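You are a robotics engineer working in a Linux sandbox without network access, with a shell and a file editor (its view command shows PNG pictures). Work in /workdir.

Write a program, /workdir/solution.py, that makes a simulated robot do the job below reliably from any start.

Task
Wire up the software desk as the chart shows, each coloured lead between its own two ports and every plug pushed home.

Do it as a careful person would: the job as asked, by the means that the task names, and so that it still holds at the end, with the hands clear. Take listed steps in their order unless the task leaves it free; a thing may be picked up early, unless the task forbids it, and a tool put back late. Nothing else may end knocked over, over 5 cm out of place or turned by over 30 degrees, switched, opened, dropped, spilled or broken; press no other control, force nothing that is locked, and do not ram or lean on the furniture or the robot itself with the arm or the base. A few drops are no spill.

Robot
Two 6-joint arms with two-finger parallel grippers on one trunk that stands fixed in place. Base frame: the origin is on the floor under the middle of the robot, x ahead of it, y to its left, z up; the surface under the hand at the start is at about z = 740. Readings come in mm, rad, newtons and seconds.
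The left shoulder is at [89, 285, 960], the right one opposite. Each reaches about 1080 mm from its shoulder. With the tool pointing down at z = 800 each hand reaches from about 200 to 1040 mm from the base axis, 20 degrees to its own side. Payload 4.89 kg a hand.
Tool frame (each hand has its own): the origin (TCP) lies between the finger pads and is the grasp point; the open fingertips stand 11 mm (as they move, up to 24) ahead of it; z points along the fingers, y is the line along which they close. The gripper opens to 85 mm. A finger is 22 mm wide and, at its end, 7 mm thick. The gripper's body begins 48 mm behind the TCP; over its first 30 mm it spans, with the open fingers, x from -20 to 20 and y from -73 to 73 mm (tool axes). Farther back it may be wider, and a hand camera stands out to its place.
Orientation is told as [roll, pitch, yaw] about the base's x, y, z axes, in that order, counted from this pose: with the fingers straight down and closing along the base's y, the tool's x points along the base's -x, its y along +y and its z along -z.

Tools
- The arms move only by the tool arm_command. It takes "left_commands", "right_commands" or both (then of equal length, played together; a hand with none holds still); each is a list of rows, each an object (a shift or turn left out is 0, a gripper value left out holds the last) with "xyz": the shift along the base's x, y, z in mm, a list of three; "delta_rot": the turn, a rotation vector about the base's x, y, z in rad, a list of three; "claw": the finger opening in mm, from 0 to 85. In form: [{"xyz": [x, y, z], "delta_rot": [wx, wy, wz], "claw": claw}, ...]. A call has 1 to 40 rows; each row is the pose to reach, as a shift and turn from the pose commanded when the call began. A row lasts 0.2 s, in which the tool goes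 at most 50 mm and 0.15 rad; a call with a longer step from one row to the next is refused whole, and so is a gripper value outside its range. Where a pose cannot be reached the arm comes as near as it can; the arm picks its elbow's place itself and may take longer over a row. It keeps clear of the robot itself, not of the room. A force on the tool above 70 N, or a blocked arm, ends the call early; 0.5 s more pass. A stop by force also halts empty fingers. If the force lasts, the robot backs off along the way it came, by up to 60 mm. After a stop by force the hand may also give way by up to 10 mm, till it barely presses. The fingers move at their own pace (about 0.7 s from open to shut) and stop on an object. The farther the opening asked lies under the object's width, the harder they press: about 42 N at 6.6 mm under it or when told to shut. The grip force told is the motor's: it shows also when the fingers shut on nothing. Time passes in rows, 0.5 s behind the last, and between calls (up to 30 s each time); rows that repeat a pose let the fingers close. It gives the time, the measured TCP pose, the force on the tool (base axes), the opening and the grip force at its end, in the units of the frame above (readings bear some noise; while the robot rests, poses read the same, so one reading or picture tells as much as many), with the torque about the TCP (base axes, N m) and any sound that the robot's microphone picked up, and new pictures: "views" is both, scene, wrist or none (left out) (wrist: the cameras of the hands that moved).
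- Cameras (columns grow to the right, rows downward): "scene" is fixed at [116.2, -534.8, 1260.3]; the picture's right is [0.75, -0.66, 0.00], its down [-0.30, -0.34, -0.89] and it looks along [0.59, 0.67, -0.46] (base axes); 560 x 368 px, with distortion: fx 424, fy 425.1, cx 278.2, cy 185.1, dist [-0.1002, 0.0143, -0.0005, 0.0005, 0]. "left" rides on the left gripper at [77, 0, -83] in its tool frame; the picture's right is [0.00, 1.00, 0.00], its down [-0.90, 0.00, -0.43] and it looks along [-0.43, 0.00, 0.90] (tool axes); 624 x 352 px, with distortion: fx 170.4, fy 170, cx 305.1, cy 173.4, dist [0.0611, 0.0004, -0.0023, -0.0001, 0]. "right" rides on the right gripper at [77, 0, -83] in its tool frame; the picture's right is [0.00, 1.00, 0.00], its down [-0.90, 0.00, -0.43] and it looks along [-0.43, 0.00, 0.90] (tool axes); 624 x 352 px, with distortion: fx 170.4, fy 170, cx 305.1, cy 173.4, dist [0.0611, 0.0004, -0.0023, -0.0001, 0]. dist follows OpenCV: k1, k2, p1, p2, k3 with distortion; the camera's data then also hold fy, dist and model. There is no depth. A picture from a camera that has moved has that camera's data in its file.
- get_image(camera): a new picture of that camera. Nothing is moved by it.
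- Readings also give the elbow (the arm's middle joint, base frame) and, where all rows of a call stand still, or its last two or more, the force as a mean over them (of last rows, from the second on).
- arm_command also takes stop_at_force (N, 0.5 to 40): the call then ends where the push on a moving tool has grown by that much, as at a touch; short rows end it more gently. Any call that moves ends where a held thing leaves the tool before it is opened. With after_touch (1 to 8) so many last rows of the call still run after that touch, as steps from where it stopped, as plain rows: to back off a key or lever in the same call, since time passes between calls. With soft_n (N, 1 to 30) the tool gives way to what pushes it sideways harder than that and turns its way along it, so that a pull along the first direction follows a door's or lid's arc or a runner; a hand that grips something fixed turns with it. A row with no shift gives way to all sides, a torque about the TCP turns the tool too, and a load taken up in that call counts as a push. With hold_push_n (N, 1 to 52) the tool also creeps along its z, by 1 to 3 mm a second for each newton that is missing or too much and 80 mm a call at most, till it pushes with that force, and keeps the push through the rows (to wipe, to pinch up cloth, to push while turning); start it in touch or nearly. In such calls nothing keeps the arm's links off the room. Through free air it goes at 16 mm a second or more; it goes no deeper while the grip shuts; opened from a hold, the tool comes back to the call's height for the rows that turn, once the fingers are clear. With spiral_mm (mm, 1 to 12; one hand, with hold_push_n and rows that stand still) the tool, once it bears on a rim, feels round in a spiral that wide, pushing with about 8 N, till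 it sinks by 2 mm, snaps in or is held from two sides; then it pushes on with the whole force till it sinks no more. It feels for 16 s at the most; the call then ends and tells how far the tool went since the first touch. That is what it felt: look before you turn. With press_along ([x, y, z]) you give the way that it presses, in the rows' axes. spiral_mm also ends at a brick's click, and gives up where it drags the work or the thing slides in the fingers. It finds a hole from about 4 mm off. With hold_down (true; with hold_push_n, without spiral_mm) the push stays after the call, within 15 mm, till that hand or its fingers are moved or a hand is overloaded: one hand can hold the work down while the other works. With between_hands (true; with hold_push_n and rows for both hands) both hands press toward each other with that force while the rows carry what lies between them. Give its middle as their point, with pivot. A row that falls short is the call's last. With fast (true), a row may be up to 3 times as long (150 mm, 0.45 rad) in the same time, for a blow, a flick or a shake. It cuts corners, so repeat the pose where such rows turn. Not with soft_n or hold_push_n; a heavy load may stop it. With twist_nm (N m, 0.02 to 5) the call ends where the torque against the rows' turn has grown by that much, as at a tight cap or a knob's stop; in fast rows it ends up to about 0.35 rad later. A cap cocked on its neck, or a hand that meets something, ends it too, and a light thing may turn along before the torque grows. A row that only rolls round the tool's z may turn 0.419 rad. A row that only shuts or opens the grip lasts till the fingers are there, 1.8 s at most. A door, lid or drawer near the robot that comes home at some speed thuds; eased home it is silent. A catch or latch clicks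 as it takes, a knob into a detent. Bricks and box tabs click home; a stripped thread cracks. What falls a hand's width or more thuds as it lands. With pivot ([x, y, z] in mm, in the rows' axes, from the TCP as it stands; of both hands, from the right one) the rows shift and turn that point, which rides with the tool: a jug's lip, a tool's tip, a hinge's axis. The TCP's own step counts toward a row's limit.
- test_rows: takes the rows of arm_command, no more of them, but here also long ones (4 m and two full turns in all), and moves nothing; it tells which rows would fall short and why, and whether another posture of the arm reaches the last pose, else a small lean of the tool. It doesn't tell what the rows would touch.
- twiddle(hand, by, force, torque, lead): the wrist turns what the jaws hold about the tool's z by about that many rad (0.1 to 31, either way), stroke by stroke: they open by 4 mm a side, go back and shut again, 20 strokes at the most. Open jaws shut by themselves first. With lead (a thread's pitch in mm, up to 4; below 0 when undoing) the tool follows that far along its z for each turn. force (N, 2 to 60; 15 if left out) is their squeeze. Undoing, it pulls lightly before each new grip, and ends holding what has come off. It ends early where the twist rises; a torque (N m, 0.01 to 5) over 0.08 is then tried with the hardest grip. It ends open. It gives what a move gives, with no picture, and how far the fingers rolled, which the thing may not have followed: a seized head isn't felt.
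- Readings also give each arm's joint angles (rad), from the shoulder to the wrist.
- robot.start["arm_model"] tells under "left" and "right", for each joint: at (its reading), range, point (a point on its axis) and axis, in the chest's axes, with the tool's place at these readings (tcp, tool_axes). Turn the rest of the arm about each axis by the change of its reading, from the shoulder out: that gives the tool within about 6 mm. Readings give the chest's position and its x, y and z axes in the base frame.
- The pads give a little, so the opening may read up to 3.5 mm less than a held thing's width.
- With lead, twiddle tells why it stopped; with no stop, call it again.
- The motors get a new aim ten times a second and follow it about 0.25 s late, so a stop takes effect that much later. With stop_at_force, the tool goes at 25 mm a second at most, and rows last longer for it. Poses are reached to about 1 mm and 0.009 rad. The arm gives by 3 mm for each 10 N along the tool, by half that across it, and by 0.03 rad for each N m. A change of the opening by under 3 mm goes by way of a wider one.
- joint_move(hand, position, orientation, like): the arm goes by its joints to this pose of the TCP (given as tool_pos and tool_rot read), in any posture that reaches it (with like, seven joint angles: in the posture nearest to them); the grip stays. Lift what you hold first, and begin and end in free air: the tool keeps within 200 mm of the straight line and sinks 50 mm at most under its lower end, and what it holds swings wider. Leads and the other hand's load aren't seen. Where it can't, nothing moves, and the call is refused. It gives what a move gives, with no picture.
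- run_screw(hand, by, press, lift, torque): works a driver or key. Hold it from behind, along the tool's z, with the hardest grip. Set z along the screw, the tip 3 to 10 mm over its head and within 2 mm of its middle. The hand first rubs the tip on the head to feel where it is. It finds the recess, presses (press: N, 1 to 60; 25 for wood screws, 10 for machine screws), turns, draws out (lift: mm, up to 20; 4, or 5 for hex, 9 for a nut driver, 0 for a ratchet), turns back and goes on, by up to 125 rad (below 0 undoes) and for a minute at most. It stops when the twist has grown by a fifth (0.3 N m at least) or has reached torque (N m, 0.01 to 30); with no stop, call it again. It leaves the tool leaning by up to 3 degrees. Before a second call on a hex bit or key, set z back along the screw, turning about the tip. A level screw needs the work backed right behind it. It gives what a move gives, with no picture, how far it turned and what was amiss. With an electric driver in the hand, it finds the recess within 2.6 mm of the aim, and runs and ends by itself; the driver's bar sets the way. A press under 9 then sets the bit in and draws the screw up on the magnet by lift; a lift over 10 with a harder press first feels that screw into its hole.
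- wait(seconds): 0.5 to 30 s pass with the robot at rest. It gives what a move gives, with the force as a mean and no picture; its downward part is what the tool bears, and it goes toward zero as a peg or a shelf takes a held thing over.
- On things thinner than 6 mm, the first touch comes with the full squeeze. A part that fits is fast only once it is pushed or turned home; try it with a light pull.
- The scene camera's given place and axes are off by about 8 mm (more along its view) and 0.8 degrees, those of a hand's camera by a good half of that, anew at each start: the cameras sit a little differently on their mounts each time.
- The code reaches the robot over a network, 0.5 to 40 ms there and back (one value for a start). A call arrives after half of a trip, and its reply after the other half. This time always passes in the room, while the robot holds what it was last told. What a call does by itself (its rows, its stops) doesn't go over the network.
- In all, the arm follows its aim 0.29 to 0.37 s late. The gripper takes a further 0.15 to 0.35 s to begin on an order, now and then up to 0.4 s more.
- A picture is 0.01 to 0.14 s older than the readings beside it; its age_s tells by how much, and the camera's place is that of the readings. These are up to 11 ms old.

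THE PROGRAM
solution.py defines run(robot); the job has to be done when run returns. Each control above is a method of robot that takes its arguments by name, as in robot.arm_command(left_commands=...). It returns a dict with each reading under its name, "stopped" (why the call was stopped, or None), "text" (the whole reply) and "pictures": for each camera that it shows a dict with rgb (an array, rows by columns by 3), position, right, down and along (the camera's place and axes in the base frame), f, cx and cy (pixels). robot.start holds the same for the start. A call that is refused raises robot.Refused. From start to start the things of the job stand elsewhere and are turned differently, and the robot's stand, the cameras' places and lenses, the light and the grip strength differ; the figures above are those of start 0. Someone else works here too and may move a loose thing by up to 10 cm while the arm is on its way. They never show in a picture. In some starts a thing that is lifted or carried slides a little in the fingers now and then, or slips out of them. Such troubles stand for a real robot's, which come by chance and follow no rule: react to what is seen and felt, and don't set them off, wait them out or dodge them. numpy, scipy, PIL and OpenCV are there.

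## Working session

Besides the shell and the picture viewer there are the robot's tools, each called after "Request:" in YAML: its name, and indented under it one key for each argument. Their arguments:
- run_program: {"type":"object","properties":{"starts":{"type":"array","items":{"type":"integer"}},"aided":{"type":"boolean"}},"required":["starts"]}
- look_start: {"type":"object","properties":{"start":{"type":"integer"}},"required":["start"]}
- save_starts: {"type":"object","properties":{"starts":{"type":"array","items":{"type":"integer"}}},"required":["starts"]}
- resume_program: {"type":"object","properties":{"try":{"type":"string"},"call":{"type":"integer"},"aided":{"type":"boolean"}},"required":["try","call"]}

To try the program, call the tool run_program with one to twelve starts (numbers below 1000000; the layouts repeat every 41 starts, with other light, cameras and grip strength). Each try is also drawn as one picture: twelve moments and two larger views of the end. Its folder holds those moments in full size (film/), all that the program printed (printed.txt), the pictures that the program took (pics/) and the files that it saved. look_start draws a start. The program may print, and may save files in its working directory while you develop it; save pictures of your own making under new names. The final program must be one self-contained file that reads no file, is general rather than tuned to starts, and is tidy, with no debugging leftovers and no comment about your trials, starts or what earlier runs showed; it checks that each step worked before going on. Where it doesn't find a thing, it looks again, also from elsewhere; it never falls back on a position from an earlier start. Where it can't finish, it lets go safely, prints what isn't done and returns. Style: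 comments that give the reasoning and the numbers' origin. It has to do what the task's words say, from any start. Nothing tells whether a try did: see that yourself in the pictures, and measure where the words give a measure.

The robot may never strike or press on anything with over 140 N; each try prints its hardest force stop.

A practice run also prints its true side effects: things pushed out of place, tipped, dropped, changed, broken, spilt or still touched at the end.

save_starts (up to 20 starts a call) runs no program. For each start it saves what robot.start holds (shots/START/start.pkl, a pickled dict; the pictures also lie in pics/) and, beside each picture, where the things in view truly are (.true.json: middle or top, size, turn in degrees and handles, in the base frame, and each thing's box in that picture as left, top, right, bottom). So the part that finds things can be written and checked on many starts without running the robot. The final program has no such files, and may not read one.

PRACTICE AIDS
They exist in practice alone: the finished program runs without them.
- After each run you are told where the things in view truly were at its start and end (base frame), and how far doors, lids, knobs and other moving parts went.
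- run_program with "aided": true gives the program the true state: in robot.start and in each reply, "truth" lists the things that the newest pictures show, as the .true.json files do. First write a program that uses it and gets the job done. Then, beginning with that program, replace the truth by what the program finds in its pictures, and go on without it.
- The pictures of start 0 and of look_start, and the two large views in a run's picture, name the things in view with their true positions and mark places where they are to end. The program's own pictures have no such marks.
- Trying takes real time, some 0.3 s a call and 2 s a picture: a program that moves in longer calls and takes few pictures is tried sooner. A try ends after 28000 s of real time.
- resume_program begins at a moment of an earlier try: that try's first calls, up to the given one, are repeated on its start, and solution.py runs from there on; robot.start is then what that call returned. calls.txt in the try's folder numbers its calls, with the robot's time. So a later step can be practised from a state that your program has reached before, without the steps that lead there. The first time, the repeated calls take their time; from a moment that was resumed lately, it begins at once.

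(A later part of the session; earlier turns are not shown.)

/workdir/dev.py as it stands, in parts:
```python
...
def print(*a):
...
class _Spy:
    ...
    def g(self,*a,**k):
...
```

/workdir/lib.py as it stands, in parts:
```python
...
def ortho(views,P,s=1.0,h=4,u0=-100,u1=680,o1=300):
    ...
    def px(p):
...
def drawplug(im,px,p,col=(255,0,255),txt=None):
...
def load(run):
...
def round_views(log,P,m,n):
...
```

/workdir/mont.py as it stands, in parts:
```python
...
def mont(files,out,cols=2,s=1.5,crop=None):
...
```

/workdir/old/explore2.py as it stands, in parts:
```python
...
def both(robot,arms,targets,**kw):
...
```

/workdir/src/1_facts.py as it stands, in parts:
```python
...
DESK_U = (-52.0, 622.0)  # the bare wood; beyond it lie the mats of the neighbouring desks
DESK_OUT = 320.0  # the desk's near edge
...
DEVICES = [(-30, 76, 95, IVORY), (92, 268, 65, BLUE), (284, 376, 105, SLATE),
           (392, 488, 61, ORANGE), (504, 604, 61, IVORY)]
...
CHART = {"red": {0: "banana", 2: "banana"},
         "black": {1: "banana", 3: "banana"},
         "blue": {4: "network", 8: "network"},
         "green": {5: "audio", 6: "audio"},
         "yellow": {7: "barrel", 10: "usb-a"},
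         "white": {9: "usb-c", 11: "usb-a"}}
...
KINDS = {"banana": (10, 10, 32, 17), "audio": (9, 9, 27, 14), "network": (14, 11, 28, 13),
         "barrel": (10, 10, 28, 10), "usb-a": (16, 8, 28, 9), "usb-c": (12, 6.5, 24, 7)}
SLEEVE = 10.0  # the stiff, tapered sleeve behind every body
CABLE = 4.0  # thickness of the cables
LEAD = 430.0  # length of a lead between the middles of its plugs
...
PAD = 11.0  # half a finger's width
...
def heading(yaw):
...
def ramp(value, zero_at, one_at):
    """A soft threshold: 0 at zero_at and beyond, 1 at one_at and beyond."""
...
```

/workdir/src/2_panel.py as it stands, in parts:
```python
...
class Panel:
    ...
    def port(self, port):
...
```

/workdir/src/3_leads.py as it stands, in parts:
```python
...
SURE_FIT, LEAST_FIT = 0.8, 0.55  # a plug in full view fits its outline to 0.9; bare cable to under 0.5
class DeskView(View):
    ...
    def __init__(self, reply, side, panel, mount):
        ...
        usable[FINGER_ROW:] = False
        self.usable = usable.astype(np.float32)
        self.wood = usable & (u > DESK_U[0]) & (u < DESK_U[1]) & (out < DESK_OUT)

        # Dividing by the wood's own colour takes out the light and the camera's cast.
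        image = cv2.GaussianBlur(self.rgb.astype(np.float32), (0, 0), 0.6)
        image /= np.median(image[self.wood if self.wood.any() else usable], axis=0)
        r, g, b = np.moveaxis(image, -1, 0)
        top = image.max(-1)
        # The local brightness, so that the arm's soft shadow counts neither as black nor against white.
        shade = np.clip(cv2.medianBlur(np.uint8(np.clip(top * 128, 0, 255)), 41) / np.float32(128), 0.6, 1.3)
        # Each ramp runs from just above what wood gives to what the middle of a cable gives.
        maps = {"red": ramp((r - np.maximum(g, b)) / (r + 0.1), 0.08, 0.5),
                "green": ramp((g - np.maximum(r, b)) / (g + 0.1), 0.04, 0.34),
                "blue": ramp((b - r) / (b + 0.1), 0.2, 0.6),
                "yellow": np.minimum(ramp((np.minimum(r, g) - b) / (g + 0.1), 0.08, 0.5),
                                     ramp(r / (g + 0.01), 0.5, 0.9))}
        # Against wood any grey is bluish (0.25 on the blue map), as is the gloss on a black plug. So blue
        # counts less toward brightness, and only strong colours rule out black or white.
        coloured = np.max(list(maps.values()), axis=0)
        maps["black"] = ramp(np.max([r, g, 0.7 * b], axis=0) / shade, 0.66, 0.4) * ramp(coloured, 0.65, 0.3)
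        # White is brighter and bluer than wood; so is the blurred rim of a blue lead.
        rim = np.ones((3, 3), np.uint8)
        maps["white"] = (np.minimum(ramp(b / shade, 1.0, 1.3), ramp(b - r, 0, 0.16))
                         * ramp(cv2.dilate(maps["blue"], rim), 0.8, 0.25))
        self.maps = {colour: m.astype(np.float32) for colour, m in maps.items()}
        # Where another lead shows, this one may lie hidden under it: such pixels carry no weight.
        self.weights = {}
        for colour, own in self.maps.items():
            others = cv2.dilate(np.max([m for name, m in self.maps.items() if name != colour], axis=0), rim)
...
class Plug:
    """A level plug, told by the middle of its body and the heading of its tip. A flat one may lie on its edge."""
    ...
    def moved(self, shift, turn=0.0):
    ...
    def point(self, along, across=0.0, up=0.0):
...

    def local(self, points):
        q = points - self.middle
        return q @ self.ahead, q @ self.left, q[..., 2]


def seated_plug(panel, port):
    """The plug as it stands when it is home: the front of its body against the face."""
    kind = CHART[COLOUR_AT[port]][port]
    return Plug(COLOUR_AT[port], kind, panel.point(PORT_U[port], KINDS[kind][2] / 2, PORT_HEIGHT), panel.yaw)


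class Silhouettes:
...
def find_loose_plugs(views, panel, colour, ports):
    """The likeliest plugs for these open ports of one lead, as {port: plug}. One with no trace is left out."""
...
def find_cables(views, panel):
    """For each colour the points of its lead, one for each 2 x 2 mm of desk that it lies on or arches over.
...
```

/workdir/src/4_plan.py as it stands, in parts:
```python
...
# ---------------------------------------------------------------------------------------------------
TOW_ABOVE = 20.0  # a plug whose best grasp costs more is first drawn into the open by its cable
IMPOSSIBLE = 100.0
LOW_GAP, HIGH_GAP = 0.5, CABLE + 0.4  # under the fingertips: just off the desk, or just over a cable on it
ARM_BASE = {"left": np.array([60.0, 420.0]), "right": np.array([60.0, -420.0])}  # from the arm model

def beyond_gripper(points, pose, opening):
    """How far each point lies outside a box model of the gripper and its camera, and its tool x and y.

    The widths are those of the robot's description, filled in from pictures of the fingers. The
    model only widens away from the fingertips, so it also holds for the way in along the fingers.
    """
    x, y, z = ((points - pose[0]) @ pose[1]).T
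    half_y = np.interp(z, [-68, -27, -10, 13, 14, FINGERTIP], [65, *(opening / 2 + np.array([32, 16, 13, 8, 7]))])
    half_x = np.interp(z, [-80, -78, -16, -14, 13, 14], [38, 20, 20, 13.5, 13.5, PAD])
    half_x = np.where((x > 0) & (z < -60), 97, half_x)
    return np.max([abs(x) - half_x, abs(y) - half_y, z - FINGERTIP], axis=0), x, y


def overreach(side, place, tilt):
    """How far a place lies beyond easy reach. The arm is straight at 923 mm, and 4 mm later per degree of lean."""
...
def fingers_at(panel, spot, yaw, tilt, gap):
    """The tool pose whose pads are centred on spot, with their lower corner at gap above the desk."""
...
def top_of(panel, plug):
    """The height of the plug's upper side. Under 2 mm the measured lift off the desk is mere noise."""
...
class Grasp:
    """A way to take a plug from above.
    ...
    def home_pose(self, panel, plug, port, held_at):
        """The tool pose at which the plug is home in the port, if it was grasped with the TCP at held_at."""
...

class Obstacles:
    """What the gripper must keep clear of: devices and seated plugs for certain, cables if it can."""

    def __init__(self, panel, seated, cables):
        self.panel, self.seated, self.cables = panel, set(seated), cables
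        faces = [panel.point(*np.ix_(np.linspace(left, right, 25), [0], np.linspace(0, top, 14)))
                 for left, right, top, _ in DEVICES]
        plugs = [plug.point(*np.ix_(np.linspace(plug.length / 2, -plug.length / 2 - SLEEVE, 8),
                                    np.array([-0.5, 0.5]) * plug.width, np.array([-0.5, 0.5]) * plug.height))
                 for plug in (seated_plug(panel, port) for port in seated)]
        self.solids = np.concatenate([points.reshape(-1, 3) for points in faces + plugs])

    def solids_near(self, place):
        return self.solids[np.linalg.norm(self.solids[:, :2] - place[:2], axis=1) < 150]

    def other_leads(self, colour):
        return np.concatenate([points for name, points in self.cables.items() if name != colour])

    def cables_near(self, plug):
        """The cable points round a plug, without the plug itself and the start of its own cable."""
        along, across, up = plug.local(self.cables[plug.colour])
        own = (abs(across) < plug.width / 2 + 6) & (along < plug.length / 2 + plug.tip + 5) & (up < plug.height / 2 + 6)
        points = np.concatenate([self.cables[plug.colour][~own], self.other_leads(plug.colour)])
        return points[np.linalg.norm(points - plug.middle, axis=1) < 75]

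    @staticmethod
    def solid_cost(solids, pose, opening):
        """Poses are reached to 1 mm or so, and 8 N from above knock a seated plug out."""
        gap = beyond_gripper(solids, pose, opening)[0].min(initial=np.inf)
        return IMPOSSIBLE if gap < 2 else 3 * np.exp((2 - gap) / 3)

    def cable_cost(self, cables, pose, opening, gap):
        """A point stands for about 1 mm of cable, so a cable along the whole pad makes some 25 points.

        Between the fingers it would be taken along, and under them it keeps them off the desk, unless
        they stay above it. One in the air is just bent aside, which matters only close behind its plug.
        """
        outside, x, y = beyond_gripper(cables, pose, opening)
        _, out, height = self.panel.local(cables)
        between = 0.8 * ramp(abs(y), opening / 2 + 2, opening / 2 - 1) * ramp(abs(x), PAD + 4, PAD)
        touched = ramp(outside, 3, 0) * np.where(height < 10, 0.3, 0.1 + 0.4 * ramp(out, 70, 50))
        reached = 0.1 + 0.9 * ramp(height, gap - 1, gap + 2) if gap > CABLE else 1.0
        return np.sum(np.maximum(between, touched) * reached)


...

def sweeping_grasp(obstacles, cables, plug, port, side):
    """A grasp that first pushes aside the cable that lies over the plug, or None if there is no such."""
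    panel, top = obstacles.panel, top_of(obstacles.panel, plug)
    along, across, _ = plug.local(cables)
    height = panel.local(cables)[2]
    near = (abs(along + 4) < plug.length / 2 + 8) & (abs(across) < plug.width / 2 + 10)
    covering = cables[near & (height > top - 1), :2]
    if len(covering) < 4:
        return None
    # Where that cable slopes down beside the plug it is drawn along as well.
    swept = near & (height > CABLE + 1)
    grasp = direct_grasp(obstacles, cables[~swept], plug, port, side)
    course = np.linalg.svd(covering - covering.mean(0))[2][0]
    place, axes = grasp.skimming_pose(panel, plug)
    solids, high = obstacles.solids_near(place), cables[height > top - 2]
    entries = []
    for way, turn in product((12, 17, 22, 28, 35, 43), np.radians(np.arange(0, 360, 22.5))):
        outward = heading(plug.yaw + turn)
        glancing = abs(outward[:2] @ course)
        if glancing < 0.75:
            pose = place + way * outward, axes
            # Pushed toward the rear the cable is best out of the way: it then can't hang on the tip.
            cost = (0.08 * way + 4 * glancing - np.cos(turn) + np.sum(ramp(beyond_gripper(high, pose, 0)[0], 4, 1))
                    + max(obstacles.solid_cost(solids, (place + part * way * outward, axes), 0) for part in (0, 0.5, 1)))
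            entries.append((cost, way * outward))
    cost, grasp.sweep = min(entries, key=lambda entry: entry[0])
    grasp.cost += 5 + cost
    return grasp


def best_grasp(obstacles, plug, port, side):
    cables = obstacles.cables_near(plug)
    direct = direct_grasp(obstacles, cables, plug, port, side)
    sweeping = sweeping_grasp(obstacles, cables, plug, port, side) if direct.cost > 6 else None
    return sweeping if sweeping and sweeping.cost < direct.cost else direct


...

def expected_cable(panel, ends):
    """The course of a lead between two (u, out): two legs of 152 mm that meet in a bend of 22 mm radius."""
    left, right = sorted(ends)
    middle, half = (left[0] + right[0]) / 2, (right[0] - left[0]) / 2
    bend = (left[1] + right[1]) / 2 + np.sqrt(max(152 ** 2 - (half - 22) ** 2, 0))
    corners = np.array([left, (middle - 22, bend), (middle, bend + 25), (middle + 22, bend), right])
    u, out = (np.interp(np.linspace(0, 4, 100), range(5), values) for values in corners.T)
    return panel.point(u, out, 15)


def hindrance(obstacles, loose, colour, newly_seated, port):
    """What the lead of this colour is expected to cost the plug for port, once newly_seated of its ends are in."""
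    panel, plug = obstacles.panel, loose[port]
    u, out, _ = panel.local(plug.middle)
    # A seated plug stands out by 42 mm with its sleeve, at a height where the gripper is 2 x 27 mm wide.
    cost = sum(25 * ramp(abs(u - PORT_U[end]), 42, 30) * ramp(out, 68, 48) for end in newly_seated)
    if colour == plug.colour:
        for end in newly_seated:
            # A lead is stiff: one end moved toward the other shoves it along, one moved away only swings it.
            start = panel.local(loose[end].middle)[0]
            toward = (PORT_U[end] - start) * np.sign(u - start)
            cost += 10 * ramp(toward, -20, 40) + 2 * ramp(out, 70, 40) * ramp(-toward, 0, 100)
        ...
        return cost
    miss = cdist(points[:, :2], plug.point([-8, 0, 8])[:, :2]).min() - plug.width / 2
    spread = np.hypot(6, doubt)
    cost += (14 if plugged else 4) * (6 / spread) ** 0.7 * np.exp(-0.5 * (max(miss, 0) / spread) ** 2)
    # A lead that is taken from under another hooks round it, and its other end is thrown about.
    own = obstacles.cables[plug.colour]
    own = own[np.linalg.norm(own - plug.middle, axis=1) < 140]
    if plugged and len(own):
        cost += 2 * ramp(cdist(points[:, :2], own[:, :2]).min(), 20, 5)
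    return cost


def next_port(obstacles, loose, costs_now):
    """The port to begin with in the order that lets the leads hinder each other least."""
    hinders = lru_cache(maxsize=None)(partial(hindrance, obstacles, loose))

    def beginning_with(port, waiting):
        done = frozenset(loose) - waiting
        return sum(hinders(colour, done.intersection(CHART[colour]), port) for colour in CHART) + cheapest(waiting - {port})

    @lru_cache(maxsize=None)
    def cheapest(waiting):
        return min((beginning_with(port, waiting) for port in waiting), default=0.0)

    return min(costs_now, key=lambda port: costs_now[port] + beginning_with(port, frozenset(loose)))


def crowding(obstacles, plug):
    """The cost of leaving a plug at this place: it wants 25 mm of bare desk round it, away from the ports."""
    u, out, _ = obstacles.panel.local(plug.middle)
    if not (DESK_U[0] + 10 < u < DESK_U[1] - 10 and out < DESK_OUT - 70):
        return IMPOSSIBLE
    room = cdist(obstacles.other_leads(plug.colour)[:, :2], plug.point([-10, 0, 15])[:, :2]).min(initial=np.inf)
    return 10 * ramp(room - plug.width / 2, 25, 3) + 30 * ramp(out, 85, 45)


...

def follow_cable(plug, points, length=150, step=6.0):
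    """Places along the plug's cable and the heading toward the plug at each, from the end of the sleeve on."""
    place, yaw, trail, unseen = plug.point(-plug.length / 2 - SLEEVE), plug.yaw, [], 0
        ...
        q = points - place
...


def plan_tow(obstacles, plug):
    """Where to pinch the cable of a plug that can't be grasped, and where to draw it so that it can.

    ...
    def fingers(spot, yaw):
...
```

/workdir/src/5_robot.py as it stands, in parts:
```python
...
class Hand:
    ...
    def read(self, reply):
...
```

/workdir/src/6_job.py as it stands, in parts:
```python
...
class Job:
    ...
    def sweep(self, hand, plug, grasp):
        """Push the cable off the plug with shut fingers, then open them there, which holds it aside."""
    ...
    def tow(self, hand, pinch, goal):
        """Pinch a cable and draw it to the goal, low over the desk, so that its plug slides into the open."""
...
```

View /workdir/v/a.png

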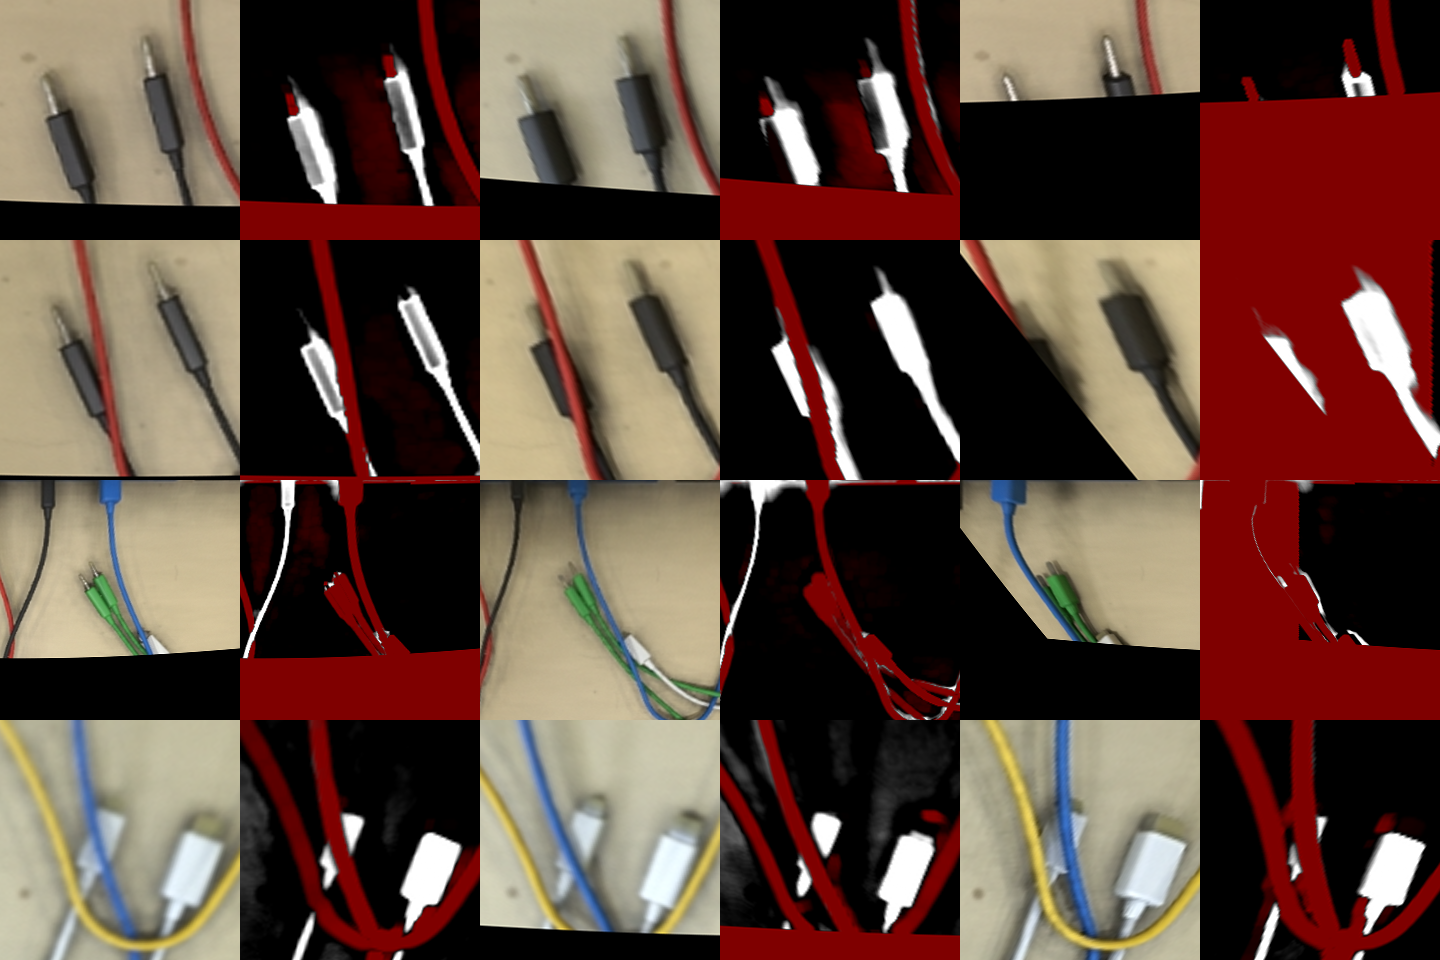

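```bash
cd /workdir && python - <<'E'
p='src/3_leads.py';s=open(p).read()
a=s.index("        # Against wood any grey is bluish");b=s.index("        # White is brighter")
s=s[:a]+'''        # Against wood any grey is bluish (0.25 on the blue map), so only strong colours rule out black or
        # white. That also tells the grey gloss on a black plug from a shadow, which keeps the wood's hue.
        coloured = np.max(list(maps.values()), axis=0)
        lightness = np.max([r, g, 0.7 * b], axis=0) / shade - 0.13 * ramp((b - r) / (b + 0.01), 0.1, 0.25)
        maps["black"] = ramp(lightness, 0.64, 0.38) * ramp(coloured, 0.65, 0.3)
'''+s[b:]
s=s.replace('''        top = image.max(-1)
''','').replace("np.clip(top * 128, 0, 255)","np.clip(image.max(-1) * 128, 0, 255)")
s=s.replace('''        shade = np.clip(cv2.medianBlur(np.uint8(np.clip(image.max(-1) * 128, 0, 255)), 41) / np.float32(128), 0.6, 1.3)
''','''        shade = cv2.medianBlur(np.uint8(np.clip(image.max(-1) * 128, 0, 255)), 41)
        shade = np.clip(shade / np.float32(128), 0.6, 1.3)
''')
s=s.replace('''def seated_plug(panel, port):''','''def seated_plug(panel, port):''')
s=s.replace('''    def local(self, points):
        q = points - self.middle
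        return q @ self.ahead, q @ self.left, q[..., 2]

''','''    def local(self, points):
        q = points - self.middle
        return q @ self.ahead, q @ self.left, q[..., 2]

    def edges(self, behind=0.0, margin=0.0):
        """Points along the four long edges of the body, carried on for behind and grown by margin."""
        sides = np.array([-0.5, 0.5])
        return self.point(*np.ix_(np.linspace(self.length / 2 + margin, -self.length / 2 - behind - margin, 8),
                                  sides * (self.width + 2 * margin), sides * self.height)).reshape(-1, 3)

''')
open(p,'w').write(s)

p='src/4_plan.py';s=open(p).read()
s=s.replace('''TOW_ABOVE = 20.0  # a plug whose best grasp costs more is first drawn into the open by its cable
''','')
s=s.replace('''LOW_GAP, HIGH_GAP''','''FINGER = 7.0  # the thickness of a fingertip
PINCH_OPENING = CABLE + 7  # to come down astride a cable
LOW_GAP, HIGH_GAP''',1)
s=s.replace("np.array([32, 16, 13, 8, 7])","np.array([32, 16, 13, 8, FINGER])")
a=s.index("class Obstacles:");b=s.index("def sweeping_grasp(")
s=s[:a]+'''class Obstacles:
    """What the gripper must keep clear of: devices and plugs for certain, cables if it can."""

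    def __init__(self, panel, seated, loose, cables):
        self.panel, self.seated, self.loose, self.cables = panel, set(seated), loose, cables
        faces = [panel.point(*np.ix_(np.linspace(left, right, 25), [0], np.linspace(0, top, 14))).reshape(-1, 3)
                 for left, right, top, _ in DEVICES]
        self.fixed = np.concatenate(faces + [seated_plug(panel, port).edges(behind=SLEEVE) for port in seated])

    def solids_near(self, place, port):
        """All but the plug for this port. Other loose plugs count a little smaller, as a nudge does them no harm."""
        solids = np.concatenate([self.fixed] + [plug.edges(margin=-1.5) for other, plug in self.loose.items()
                                                if other != port and plug.fit > LEAST_FIT])
        return solids[np.linalg.norm(solids[:, :2] - place[:2], axis=1) < 150]

    def other_leads(self, colour):
        return np.concatenate([points for name, points in self.cables.items() if name != colour])

    def cables_near(self, plug):
        """The cable points round a plug, without the plug itself and the start of its own cable."""
        along, across, up = plug.local(self.cables[plug.colour])
        own = (abs(across) < plug.width / 2 + 5) & (along < plug.length / 2 + plug.tip + 5) & (up < plug.height / 2 + 6)
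        points = np.concatenate([self.cables[plug.colour][~own], self.other_leads(plug.colour)])
        return points[np.linalg.norm(points - plug.middle, axis=1) < 75]

    @staticmethod
    def solid_cost(solids, pose, opening):
        """Poses are reached to 1 mm or so, and 8 N from above knock a seated plug out."""
        gap = beyond_gripper(solids, pose, opening)[0].min(initial=np.inf)
        return IMPOSSIBLE if gap < 2 else 3 * np.exp((2 - gap) / 3)

    def cable_cost(self, cables, pose, opening, gap, top):
        """The cost of the cables in the way when the fingers come down on something of height top.

        A point stands for about 1 mm of cable. Between the fingers it would be taken along. Under their
        tips it keeps them 3.5 mm off the desk, which is the worse the flatter the thing is. Against
        their sides it is just bent away, which matters only close behind a seated plug.
        """
        outside, x, y = beyond_gripper(cables, pose, opening)
        _, out, height = self.panel.local(cables)
        reached = 0.1 + 0.9 * ramp(height, gap - 1, gap + 2) if gap > CABLE else 1.0
        between = reached * ramp(abs(y) - opening / 2, 2, -1) * ramp(abs(x), PAD + 4, PAD)
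        under = reached * ramp(abs(y) - opening / 2, FINGER + 2, FINGER - 1) * ramp(abs(x), PAD + 2, PAD - 1)
        brushed = ramp(outside, 3, 0) * (0.06 + 0.4 * ramp(out, 70, 50) * (height > 10))
        landing = np.interp(top, [CABLE, 6.5, 10], [12, 8, 3]) * (1 - np.exp(-under.sum() / 5))
        return 0.7 * between.sum() + landing + brushed.sum()


def direct_grasp(obstacles, cables, port, side):
    """Of about a thousand ways to come straight down on a plug, the safest both there and at its port."""
    panel, plug = obstacles.panel, obstacles.loose[port]
    solids, port_solids = (obstacles.solids_near(place, port) for place in (plug.middle, panel.port(port)))
    top = top_of(panel, plug)
    best = Grasp(16.5, 0.0, LOW_GAP, 0.0, plug.width + 10)
    # Held above the cables, the fingers need a tall plug and no swivel, or they ride over it as they shut.
    gaps = (LOW_GAP, HIGH_GAP) if plug.height > HIGH_GAP + 3 else (LOW_GAP,)
    # At 16.5 mm the pads stay 5.5 mm short of the face when the plug is home.
    for gap, back, tilt in product(gaps, np.arange(16.5, plug.length + 1, 3.0), np.radians([0, 5, 10, 15, 21])):
        # The length over which the pads' leaning lower edge overlaps the body's side by 2 mm.
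        overlapping = (top - 2 - gap) / max(np.tan(tilt), 1e-3)
        contact = min(back + PAD, plug.length) - max(back - PAD, back + PAD - overlapping)
        grasp = Grasp(back, tilt, gap, 0.0, plug.width)
        place = grasp.pose(panel, plug)[0]
        home = grasp.home_pose(panel, plug, port, place)
        cost = (0.25 * (2 * PAD - contact) + (2 + 4 * ramp(plug.height, 10, 8)) * (gap > LOW_GAP)
                + obstacles.solid_cost(port_solids, home, plug.width) * (not plug.on_edge)
                + 0.4 * max(0, overreach(side, place, tilt), overreach(side, home[0], tilt)))
        if contact < 9 or cost >= best.cost:
            continue
        for swivel, play in product(np.radians([0, 10, -10, 20, -20] if gap == LOW_GAP else [0]), (10, 14, 6)):
            opening = KINDS[plug.kind][0] + play + 2 * PAD * np.tan(abs(swivel))
            grasp = Grasp(back, tilt, gap, swivel, opening)
            grasp.cost = cost + 0.2 * abs(np.degrees(swivel)) + {10: 0, 14: 0.3, 6: 1.5}[play]
            if grasp.cost < best.cost:
                pose = grasp.pose(panel, plug)
                grasp.cost += obstacles.solid_cost(solids, pose, opening)
                grasp.cost += obstacles.cable_cost(cables, pose, opening, gap, top)
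                best = min(best, grasp, key=lambda g: g.cost)
    return best


'''+s[b:]
s=s.replace('''def sweeping_grasp(obstacles, cables, plug, port, side):
    """A grasp that first pushes aside the cable that lies over the plug, or None if there is no such."""
    panel, top = obstacles.panel, top_of(obstacles.panel, plug)
''','''def sweeping_grasp(obstacles, cables, port, side):
    """A grasp that first pushes aside the cable that lies over the plug, or None if there is no such."""
    panel, plug = obstacles.panel, obstacles.loose[port]
    top = top_of(panel, plug)
''').replace("direct_grasp(obstacles, cables[~swept], plug, port, side)","direct_grasp(obstacles, cables[~swept], port, side)").replace("solids, high = obstacles.solids_near(place), ","solids, high = obstacles.solids_near(place, port), ")
a=s.index("def best_grasp(");b=s.index("def expected_cable(")
s=s[:a]+'''def best_grasp(obstacles, port, side):
    cables = obstacles.cables_near(obstacles.loose[port])
    direct = direct_grasp(obstacles, cables, port, side)
    sweeping = sweeping_grasp(obstacles, cables, port, side) if direct.cost > 6 else None
    return sweeping if sweeping and sweeping.cost < direct.cost else direct


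def way_from_under(obstacles, plug, grasp):
    """How far a grasped plug must be drawn back before it can rise without taking anything along on its front."""
    pushed_forward = grasp.sweep is not None and grasp.sweep @ plug.ahead < -3
    cleared = grasp.sweep is not None and not pushed_forward
    along, across, up = plug.local(np.concatenate([obstacles.fixed] + [obstacles.cables_near(plug)] * (not cleared)))
    pads, end = plug.length / 2 - grasp.back + PAD, plug.length / 2 + plug.tip
    over = (abs(across) < plug.width / 2 + 2) & (up > 2) & (along > pads - 2 * PAD * pushed_forward) & (along < end + 2)
    return end + 5 - max(pads, along[over].min()) if over.sum() > 2 else 0.0


'''+s[b:]
s=s.replace('''def hindrance(obstacles, loose, colour, newly_seated, port):''','''def hindrance(obstacles, colour, newly_seated, port):''').replace('''    panel, plug = obstacles.panel, loose[port]
    u, out, _''','''    panel, loose = obstacles.panel, obstacles.loose
    plug = loose[port]
    u, out, _''')
s=s.replace("cost += 2 * ramp(cdist(points[:, :2], own[:, :2]).min(), 20, 5)","cost += 4 * ramp(cdist(points[:, :2], own[:, :2]).min(), 20, 5)")
s=s.replace('''def next_port(obstacles, loose, costs_now):''','''def next_port(obstacles, costs_now):''').replace('''    hinders = lru_cache(maxsize=None)(partial(hindrance, obstacles, loose))
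''','''    loose, hinders = frozenset(obstacles.loose), lru_cache(maxsize=None)(partial(hindrance, obstacles))
''').replace('''        done = frozenset(loose) - waiting
        return sum(hinders(colour, done.intersection(CHART[colour]), port) for colour in CHART) + cheapest(waiting - {port})
''','''        cost = sum(hinders(colour, (loose - waiting).intersection(CHART[colour]), port) for colour in CHART)
        return cost + cheapest(waiting - {port})
''').replace("beginning_with(port, frozenset(loose))","beginning_with(port, loose)")
a=s.index("def crowding(");b=s.index("def follow_cable(")
s=s[:a]+'''def crowding(obstacles, port, plug):
    """The cost of leaving the plug for port at this place: it wants 25 mm of bare desk round it, away from the ports."""
    u, out, _ = obstacles.panel.local(plug.middle)
    if not (DESK_U[0] + 10 < u < DESK_U[1] - 10 and out < DESK_OUT - 70):
        return IMPOSSIBLE
    others = np.concatenate([obstacles.other_leads(plug.colour), obstacles.solids_near(plug.middle, port)])
    room = cdist(others[:, :2], plug.point([-10, 0, 15])[:, :2]).min(initial=np.inf)
    return 10 * ramp(room - plug.width / 2, 25, 3) + 30 * ramp(out, 85, 45)


def free_place(obstacles, port, plug):
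    """A place close by where a held plug can be laid down in the open."""
    shifts = [way * heading(turn) for way, turn in product((0, 25, 50, 75), np.radians(np.arange(0, 360, 30)))]
    return plug.moved(min(shifts, key=lambda s: crowding(obstacles, port, plug.moved(s)) + 0.06 * np.linalg.norm(s)))


'''+s[b:]
s=s.replace("def follow_cable(plug, points, length=150, step=6.0):","def follow_cable(plug, points, length=200, step=6.0):")
a=s.index("def plan_tow(")
s=s[:a]+'''def pinches(obstacles, port, side, tried):
    """The places where the cable of a loose plug can be pinched, as (cost, spot, heading, length of cable to the plug)."""
    panel, plug = obstacles.panel, obstacles.loose[port]
    own, others = obstacles.cables[plug.colour], obstacles.other_leads(plug.colour)
    found, length, last = [], 0.0, plug.middle
    for spot, yaw in follow_cable(plug, own):
        length, last = length + np.linalg.norm(spot - last), spot
        pose = fingers_at(panel, spot, yaw, 0.0, LOW_GAP)
        strand = (abs((own - spot) @ heading(yaw + np.pi / 2)) < 5.5) & (own[:, 2] < spot[2] + 10)
        cables = np.concatenate([own[~strand], others])
        cost = (obstacles.solid_cost(obstacles.solids_near(spot, port), pose, PINCH_OPENING)
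                + obstacles.cable_cost(cables, pose, PINCH_OPENING, LOW_GAP, CABLE)
                + 0.4 * max(0, overreach(side, spot, 0)) + 0.02 * length
                + sum(8 * ramp(np.linalg.norm(spot - place), 25, 10) for place in tried))
        if length > plug.length / 2 + SLEEVE + PAD and abs(np.cos(yaw - panel.yaw) + 1) > 0.1:
            found.append((cost, spot, yaw, length))
    return sorted(found, key=lambda pinch: pinch[0])


def best_tow(obstacles, port, side, tried):
    """Where to pinch the cable of an awkward plug, and where to draw it so that the plug comes into the open.

    Returns the cost and the tool poses of both. The plug trails after the fingers on its length of cable.
    """
    panel, plug = obstacles.panel, obstacles.loose[port]
    others = obstacles.other_leads(plug.colour)
    anchors = [panel.port(end) for end in CHART[plug.colour] if end in obstacles.seated]
    best = IMPOSSIBLE, None, None
    for pinch_cost, spot, yaw, length in pinches(obstacles, port, side, tried)[:8]:
        for way, turn in product((35, 55, 80, 105), np.radians(np.arange(-112.5, 113, 22.5))):
            goal = spot - way * heading(yaw + turn)
            towed_yaw = np.arctan2(*(plug.middle - goal)[1::-1])
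            reach = min(np.linalg.norm(plug.middle - spot), np.linalg.norm(plug.middle - goal))
            towed = Plug(plug.colour, plug.kind, goal + reach * heading(towed_yaw), towed_yaw)
            taut = any(length + np.linalg.norm(goal - anchor) > LEAD - 50 for anchor in anchors)
            if taut or panel.local(goal)[1] > DESK_OUT - 20 or np.linalg.norm(towed.middle - plug.middle) < 20:
                continue
            # Ploughing through a lead that arches over the desk draws it tight against the fingers.
            passed = cdist(others[:, :2], np.linspace(spot, goal, 8)[2:, :2]).min(1) < PAD
            cost = (pinch_cost + 0.02 * way + 0.6 * crowding(obstacles, port, towed) + 0.4 * max(0, overreach(side, goal, 0))
                    + min(5, 0.1 * np.sum(passed & (panel.local(others)[2] > 7))))
            if cost < best[0]:
                pose = fingers_at(panel, goal, towed_yaw, 0.0, TOW_GAP)
                cost += obstacles.solid_cost(obstacles.solids_near(goal, port), pose, 2 * PINCH_OPENING)
                best = min(best, (cost, fingers_at(panel, spot, yaw, 0.0, LOW_GAP), pose), key=lambda tow: tow[0])
    return best
'''
s=s.replace("ARM_BASE =","TOW_GAP = 7.0  # a towed cable passes over those on the desk, and falls gently from there\nARM_BASE =")
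open(p,'w').write(s)
E
cat > t7.py <<'E'
exec(open('lib.py').read())
ims=[]
for run,i,ks in eval(sys.argv[1]):
    log,P,m,rounds=load(run);seated=rounds[i][1]
    vs=round_views(log,P,m,rounds[i][0])
    loose={}
    for c in CHART:
        ports=[k for k in CHART[c] if k not in seated]
        if ports: loose.update(find_loose_plugs(vs,P,c,ports))
    ob=Obstacles(P,seated,loose,find_cables(vs,P));im,px=ortho(vs,P,1.2,u0=130,u1=630,o1=270)
    for k in ks:
        p=loose[k];side='left' if p.middle[1]+P.port(k)[1]>0 else 'right';g=best_grasp(ob,k,side);t=time.time();tw=best_tow(ob,k,side,[])
        print(run,i,k,np.round(P.local(p.middle)),round(np.degrees(p.yaw)),'fit %.2f back'%p.fit,g.back,'tilt',round(np.degrees(g.tilt)),'gap',g.gap,round(np.degrees(g.swivel)),round(g.opening),None if g.sweep is None else g.sweep.round(),'cost',round(g.cost,1),'under',round(way_from_under(ob,p,g)),'| tow %.1f'%tw[0],'%.1fs'%(time.time()-t))
        drawplug(im,px,p)
        if tw[1]: cv2.arrowedLine(im,tuple(px(tw[1][0]).tolist()),tuple(px(tw[2][0]).tolist()),(0,0,0),1)
        for s_,y in follow_cable(p,ob.cables[p.colour]): cv2.circle(im,tuple(px(s_).tolist()),1,(255,0,255))
    ims.append(im)
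mont(ims,'v/a.png',3,1)
E
python t7.py "[('009_start0',0,[11]),('009_start0',10,[11]),('009_start0',18,[11]),('009_start12',10,[9,11]),('009_start12',12,[9]),('009_start12',13,[9]),('009_start16',9,[5,6,9]),('009_start2',8,[5,6,8,9]),('009_start2',11,[5,6])]"
```

```text
009_start0 0 11 [420.  32.   6.] 35 fit 0.92 back 16.5 tilt 21 gap 0.5 0 26 None cost 14.2 under 0 | tow 2.4 0.8s
009_start0 10 11 [416.  21.   5.] 35 fit 0.91 back 19.5 tilt 10 gap 0.5 -20 30 None cost 25.1 under 15 | tow 8.1 0.2s
009_start0 18 11 [422.  24.   6.] 26 fit 0.80 back 16.5 tilt 0 gap 0.5 0 26 None cost 100.0 under 19 | tow 7.4 0.3s
009_start12 10 9 [453. 107.  11.] -18 fit 0.71 back 16.5 tilt 0 gap 0.5 0 22 None cost 100.0 under 0 | tow 8.2 0.6s
009_start12 10 11 [441. 131.   7.] 157 fit 0.60 back 16.5 tilt 0 gap 4.4 0 26 None cost 17.6 under 0 | tow 100.0 0.1s
009_start12 12 9 [438.  19.   6.] -7 fit 0.84 back 16.5 tilt 0 gap 0.5 0 22 None cost 100.0 under 16 | tow 3.5 0.4s
009_start12 13 9 [395.  18.   4.] 1 fit 0.87 back 16.5 tilt 0 gap 0.5 0 22 None cost 100.0 under 6 | tow 12.5 0.4s
009_start16 9 5 [187.  70.   5.] 49 fit 0.85 back 16.5 tilt 0 gap 0.5 0 19 None cost 100.0 under 0 | tow 17.0 0.5s
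009_start16 9 6 [191.  61.   7.] 41 fit 0.87 back 16.5 tilt 0 gap 0.5 0 19 None cost 100.0 under 0 | tow 18.0 0.6s
009_start16 9 9 [424.  32.   4.] 13 fit 0.86 back 16.5 tilt 0 gap 0.5 0 22 None cost 100.0 under 17 | tow 2.7 0.7s
009_start2 8 5 [202. 101.   4.] 34 fit 0.83 back 16.5 tilt 0 gap 0.5 0 19 None cost 100.0 under 0 | tow 35.8 0.4s
009_start2 8 6 [207.  93.   5.] 28 fit 0.85 back 16.5 tilt 0 gap 0.5 0 19 None cost 100.0 under 0 | tow 34.0 0.6s
009_start2 8 8 [381.  25.   5.] -27 fit 0.93 back 16.5 tilt 0 gap 0.5 0 24 None cost 100.0 under 18 | tow 20.9 0.6s
009_start2 8 9 [249. 141.   5.] 43 fit 0.85 back 22.5 tilt 0 gap 0.5 0 22 [ 8. -9.  0.] cost 22.2 under 0 | tow 11.7 0.3s
009_start2 11 5 [233. 131.   5.] 89 fit 0.77 back 16.5 tilt 0 gap 0.5 0 19 None cost 100.0 under 0 | tow 28.4 0.5s
009_start2 11 6 [234. 139.   6.] 89 fit 0.83 back 16.5 tilt 0 gap 0.5 0 19 None cost 100.0 under 0 | tow 28.1 0.4s
```

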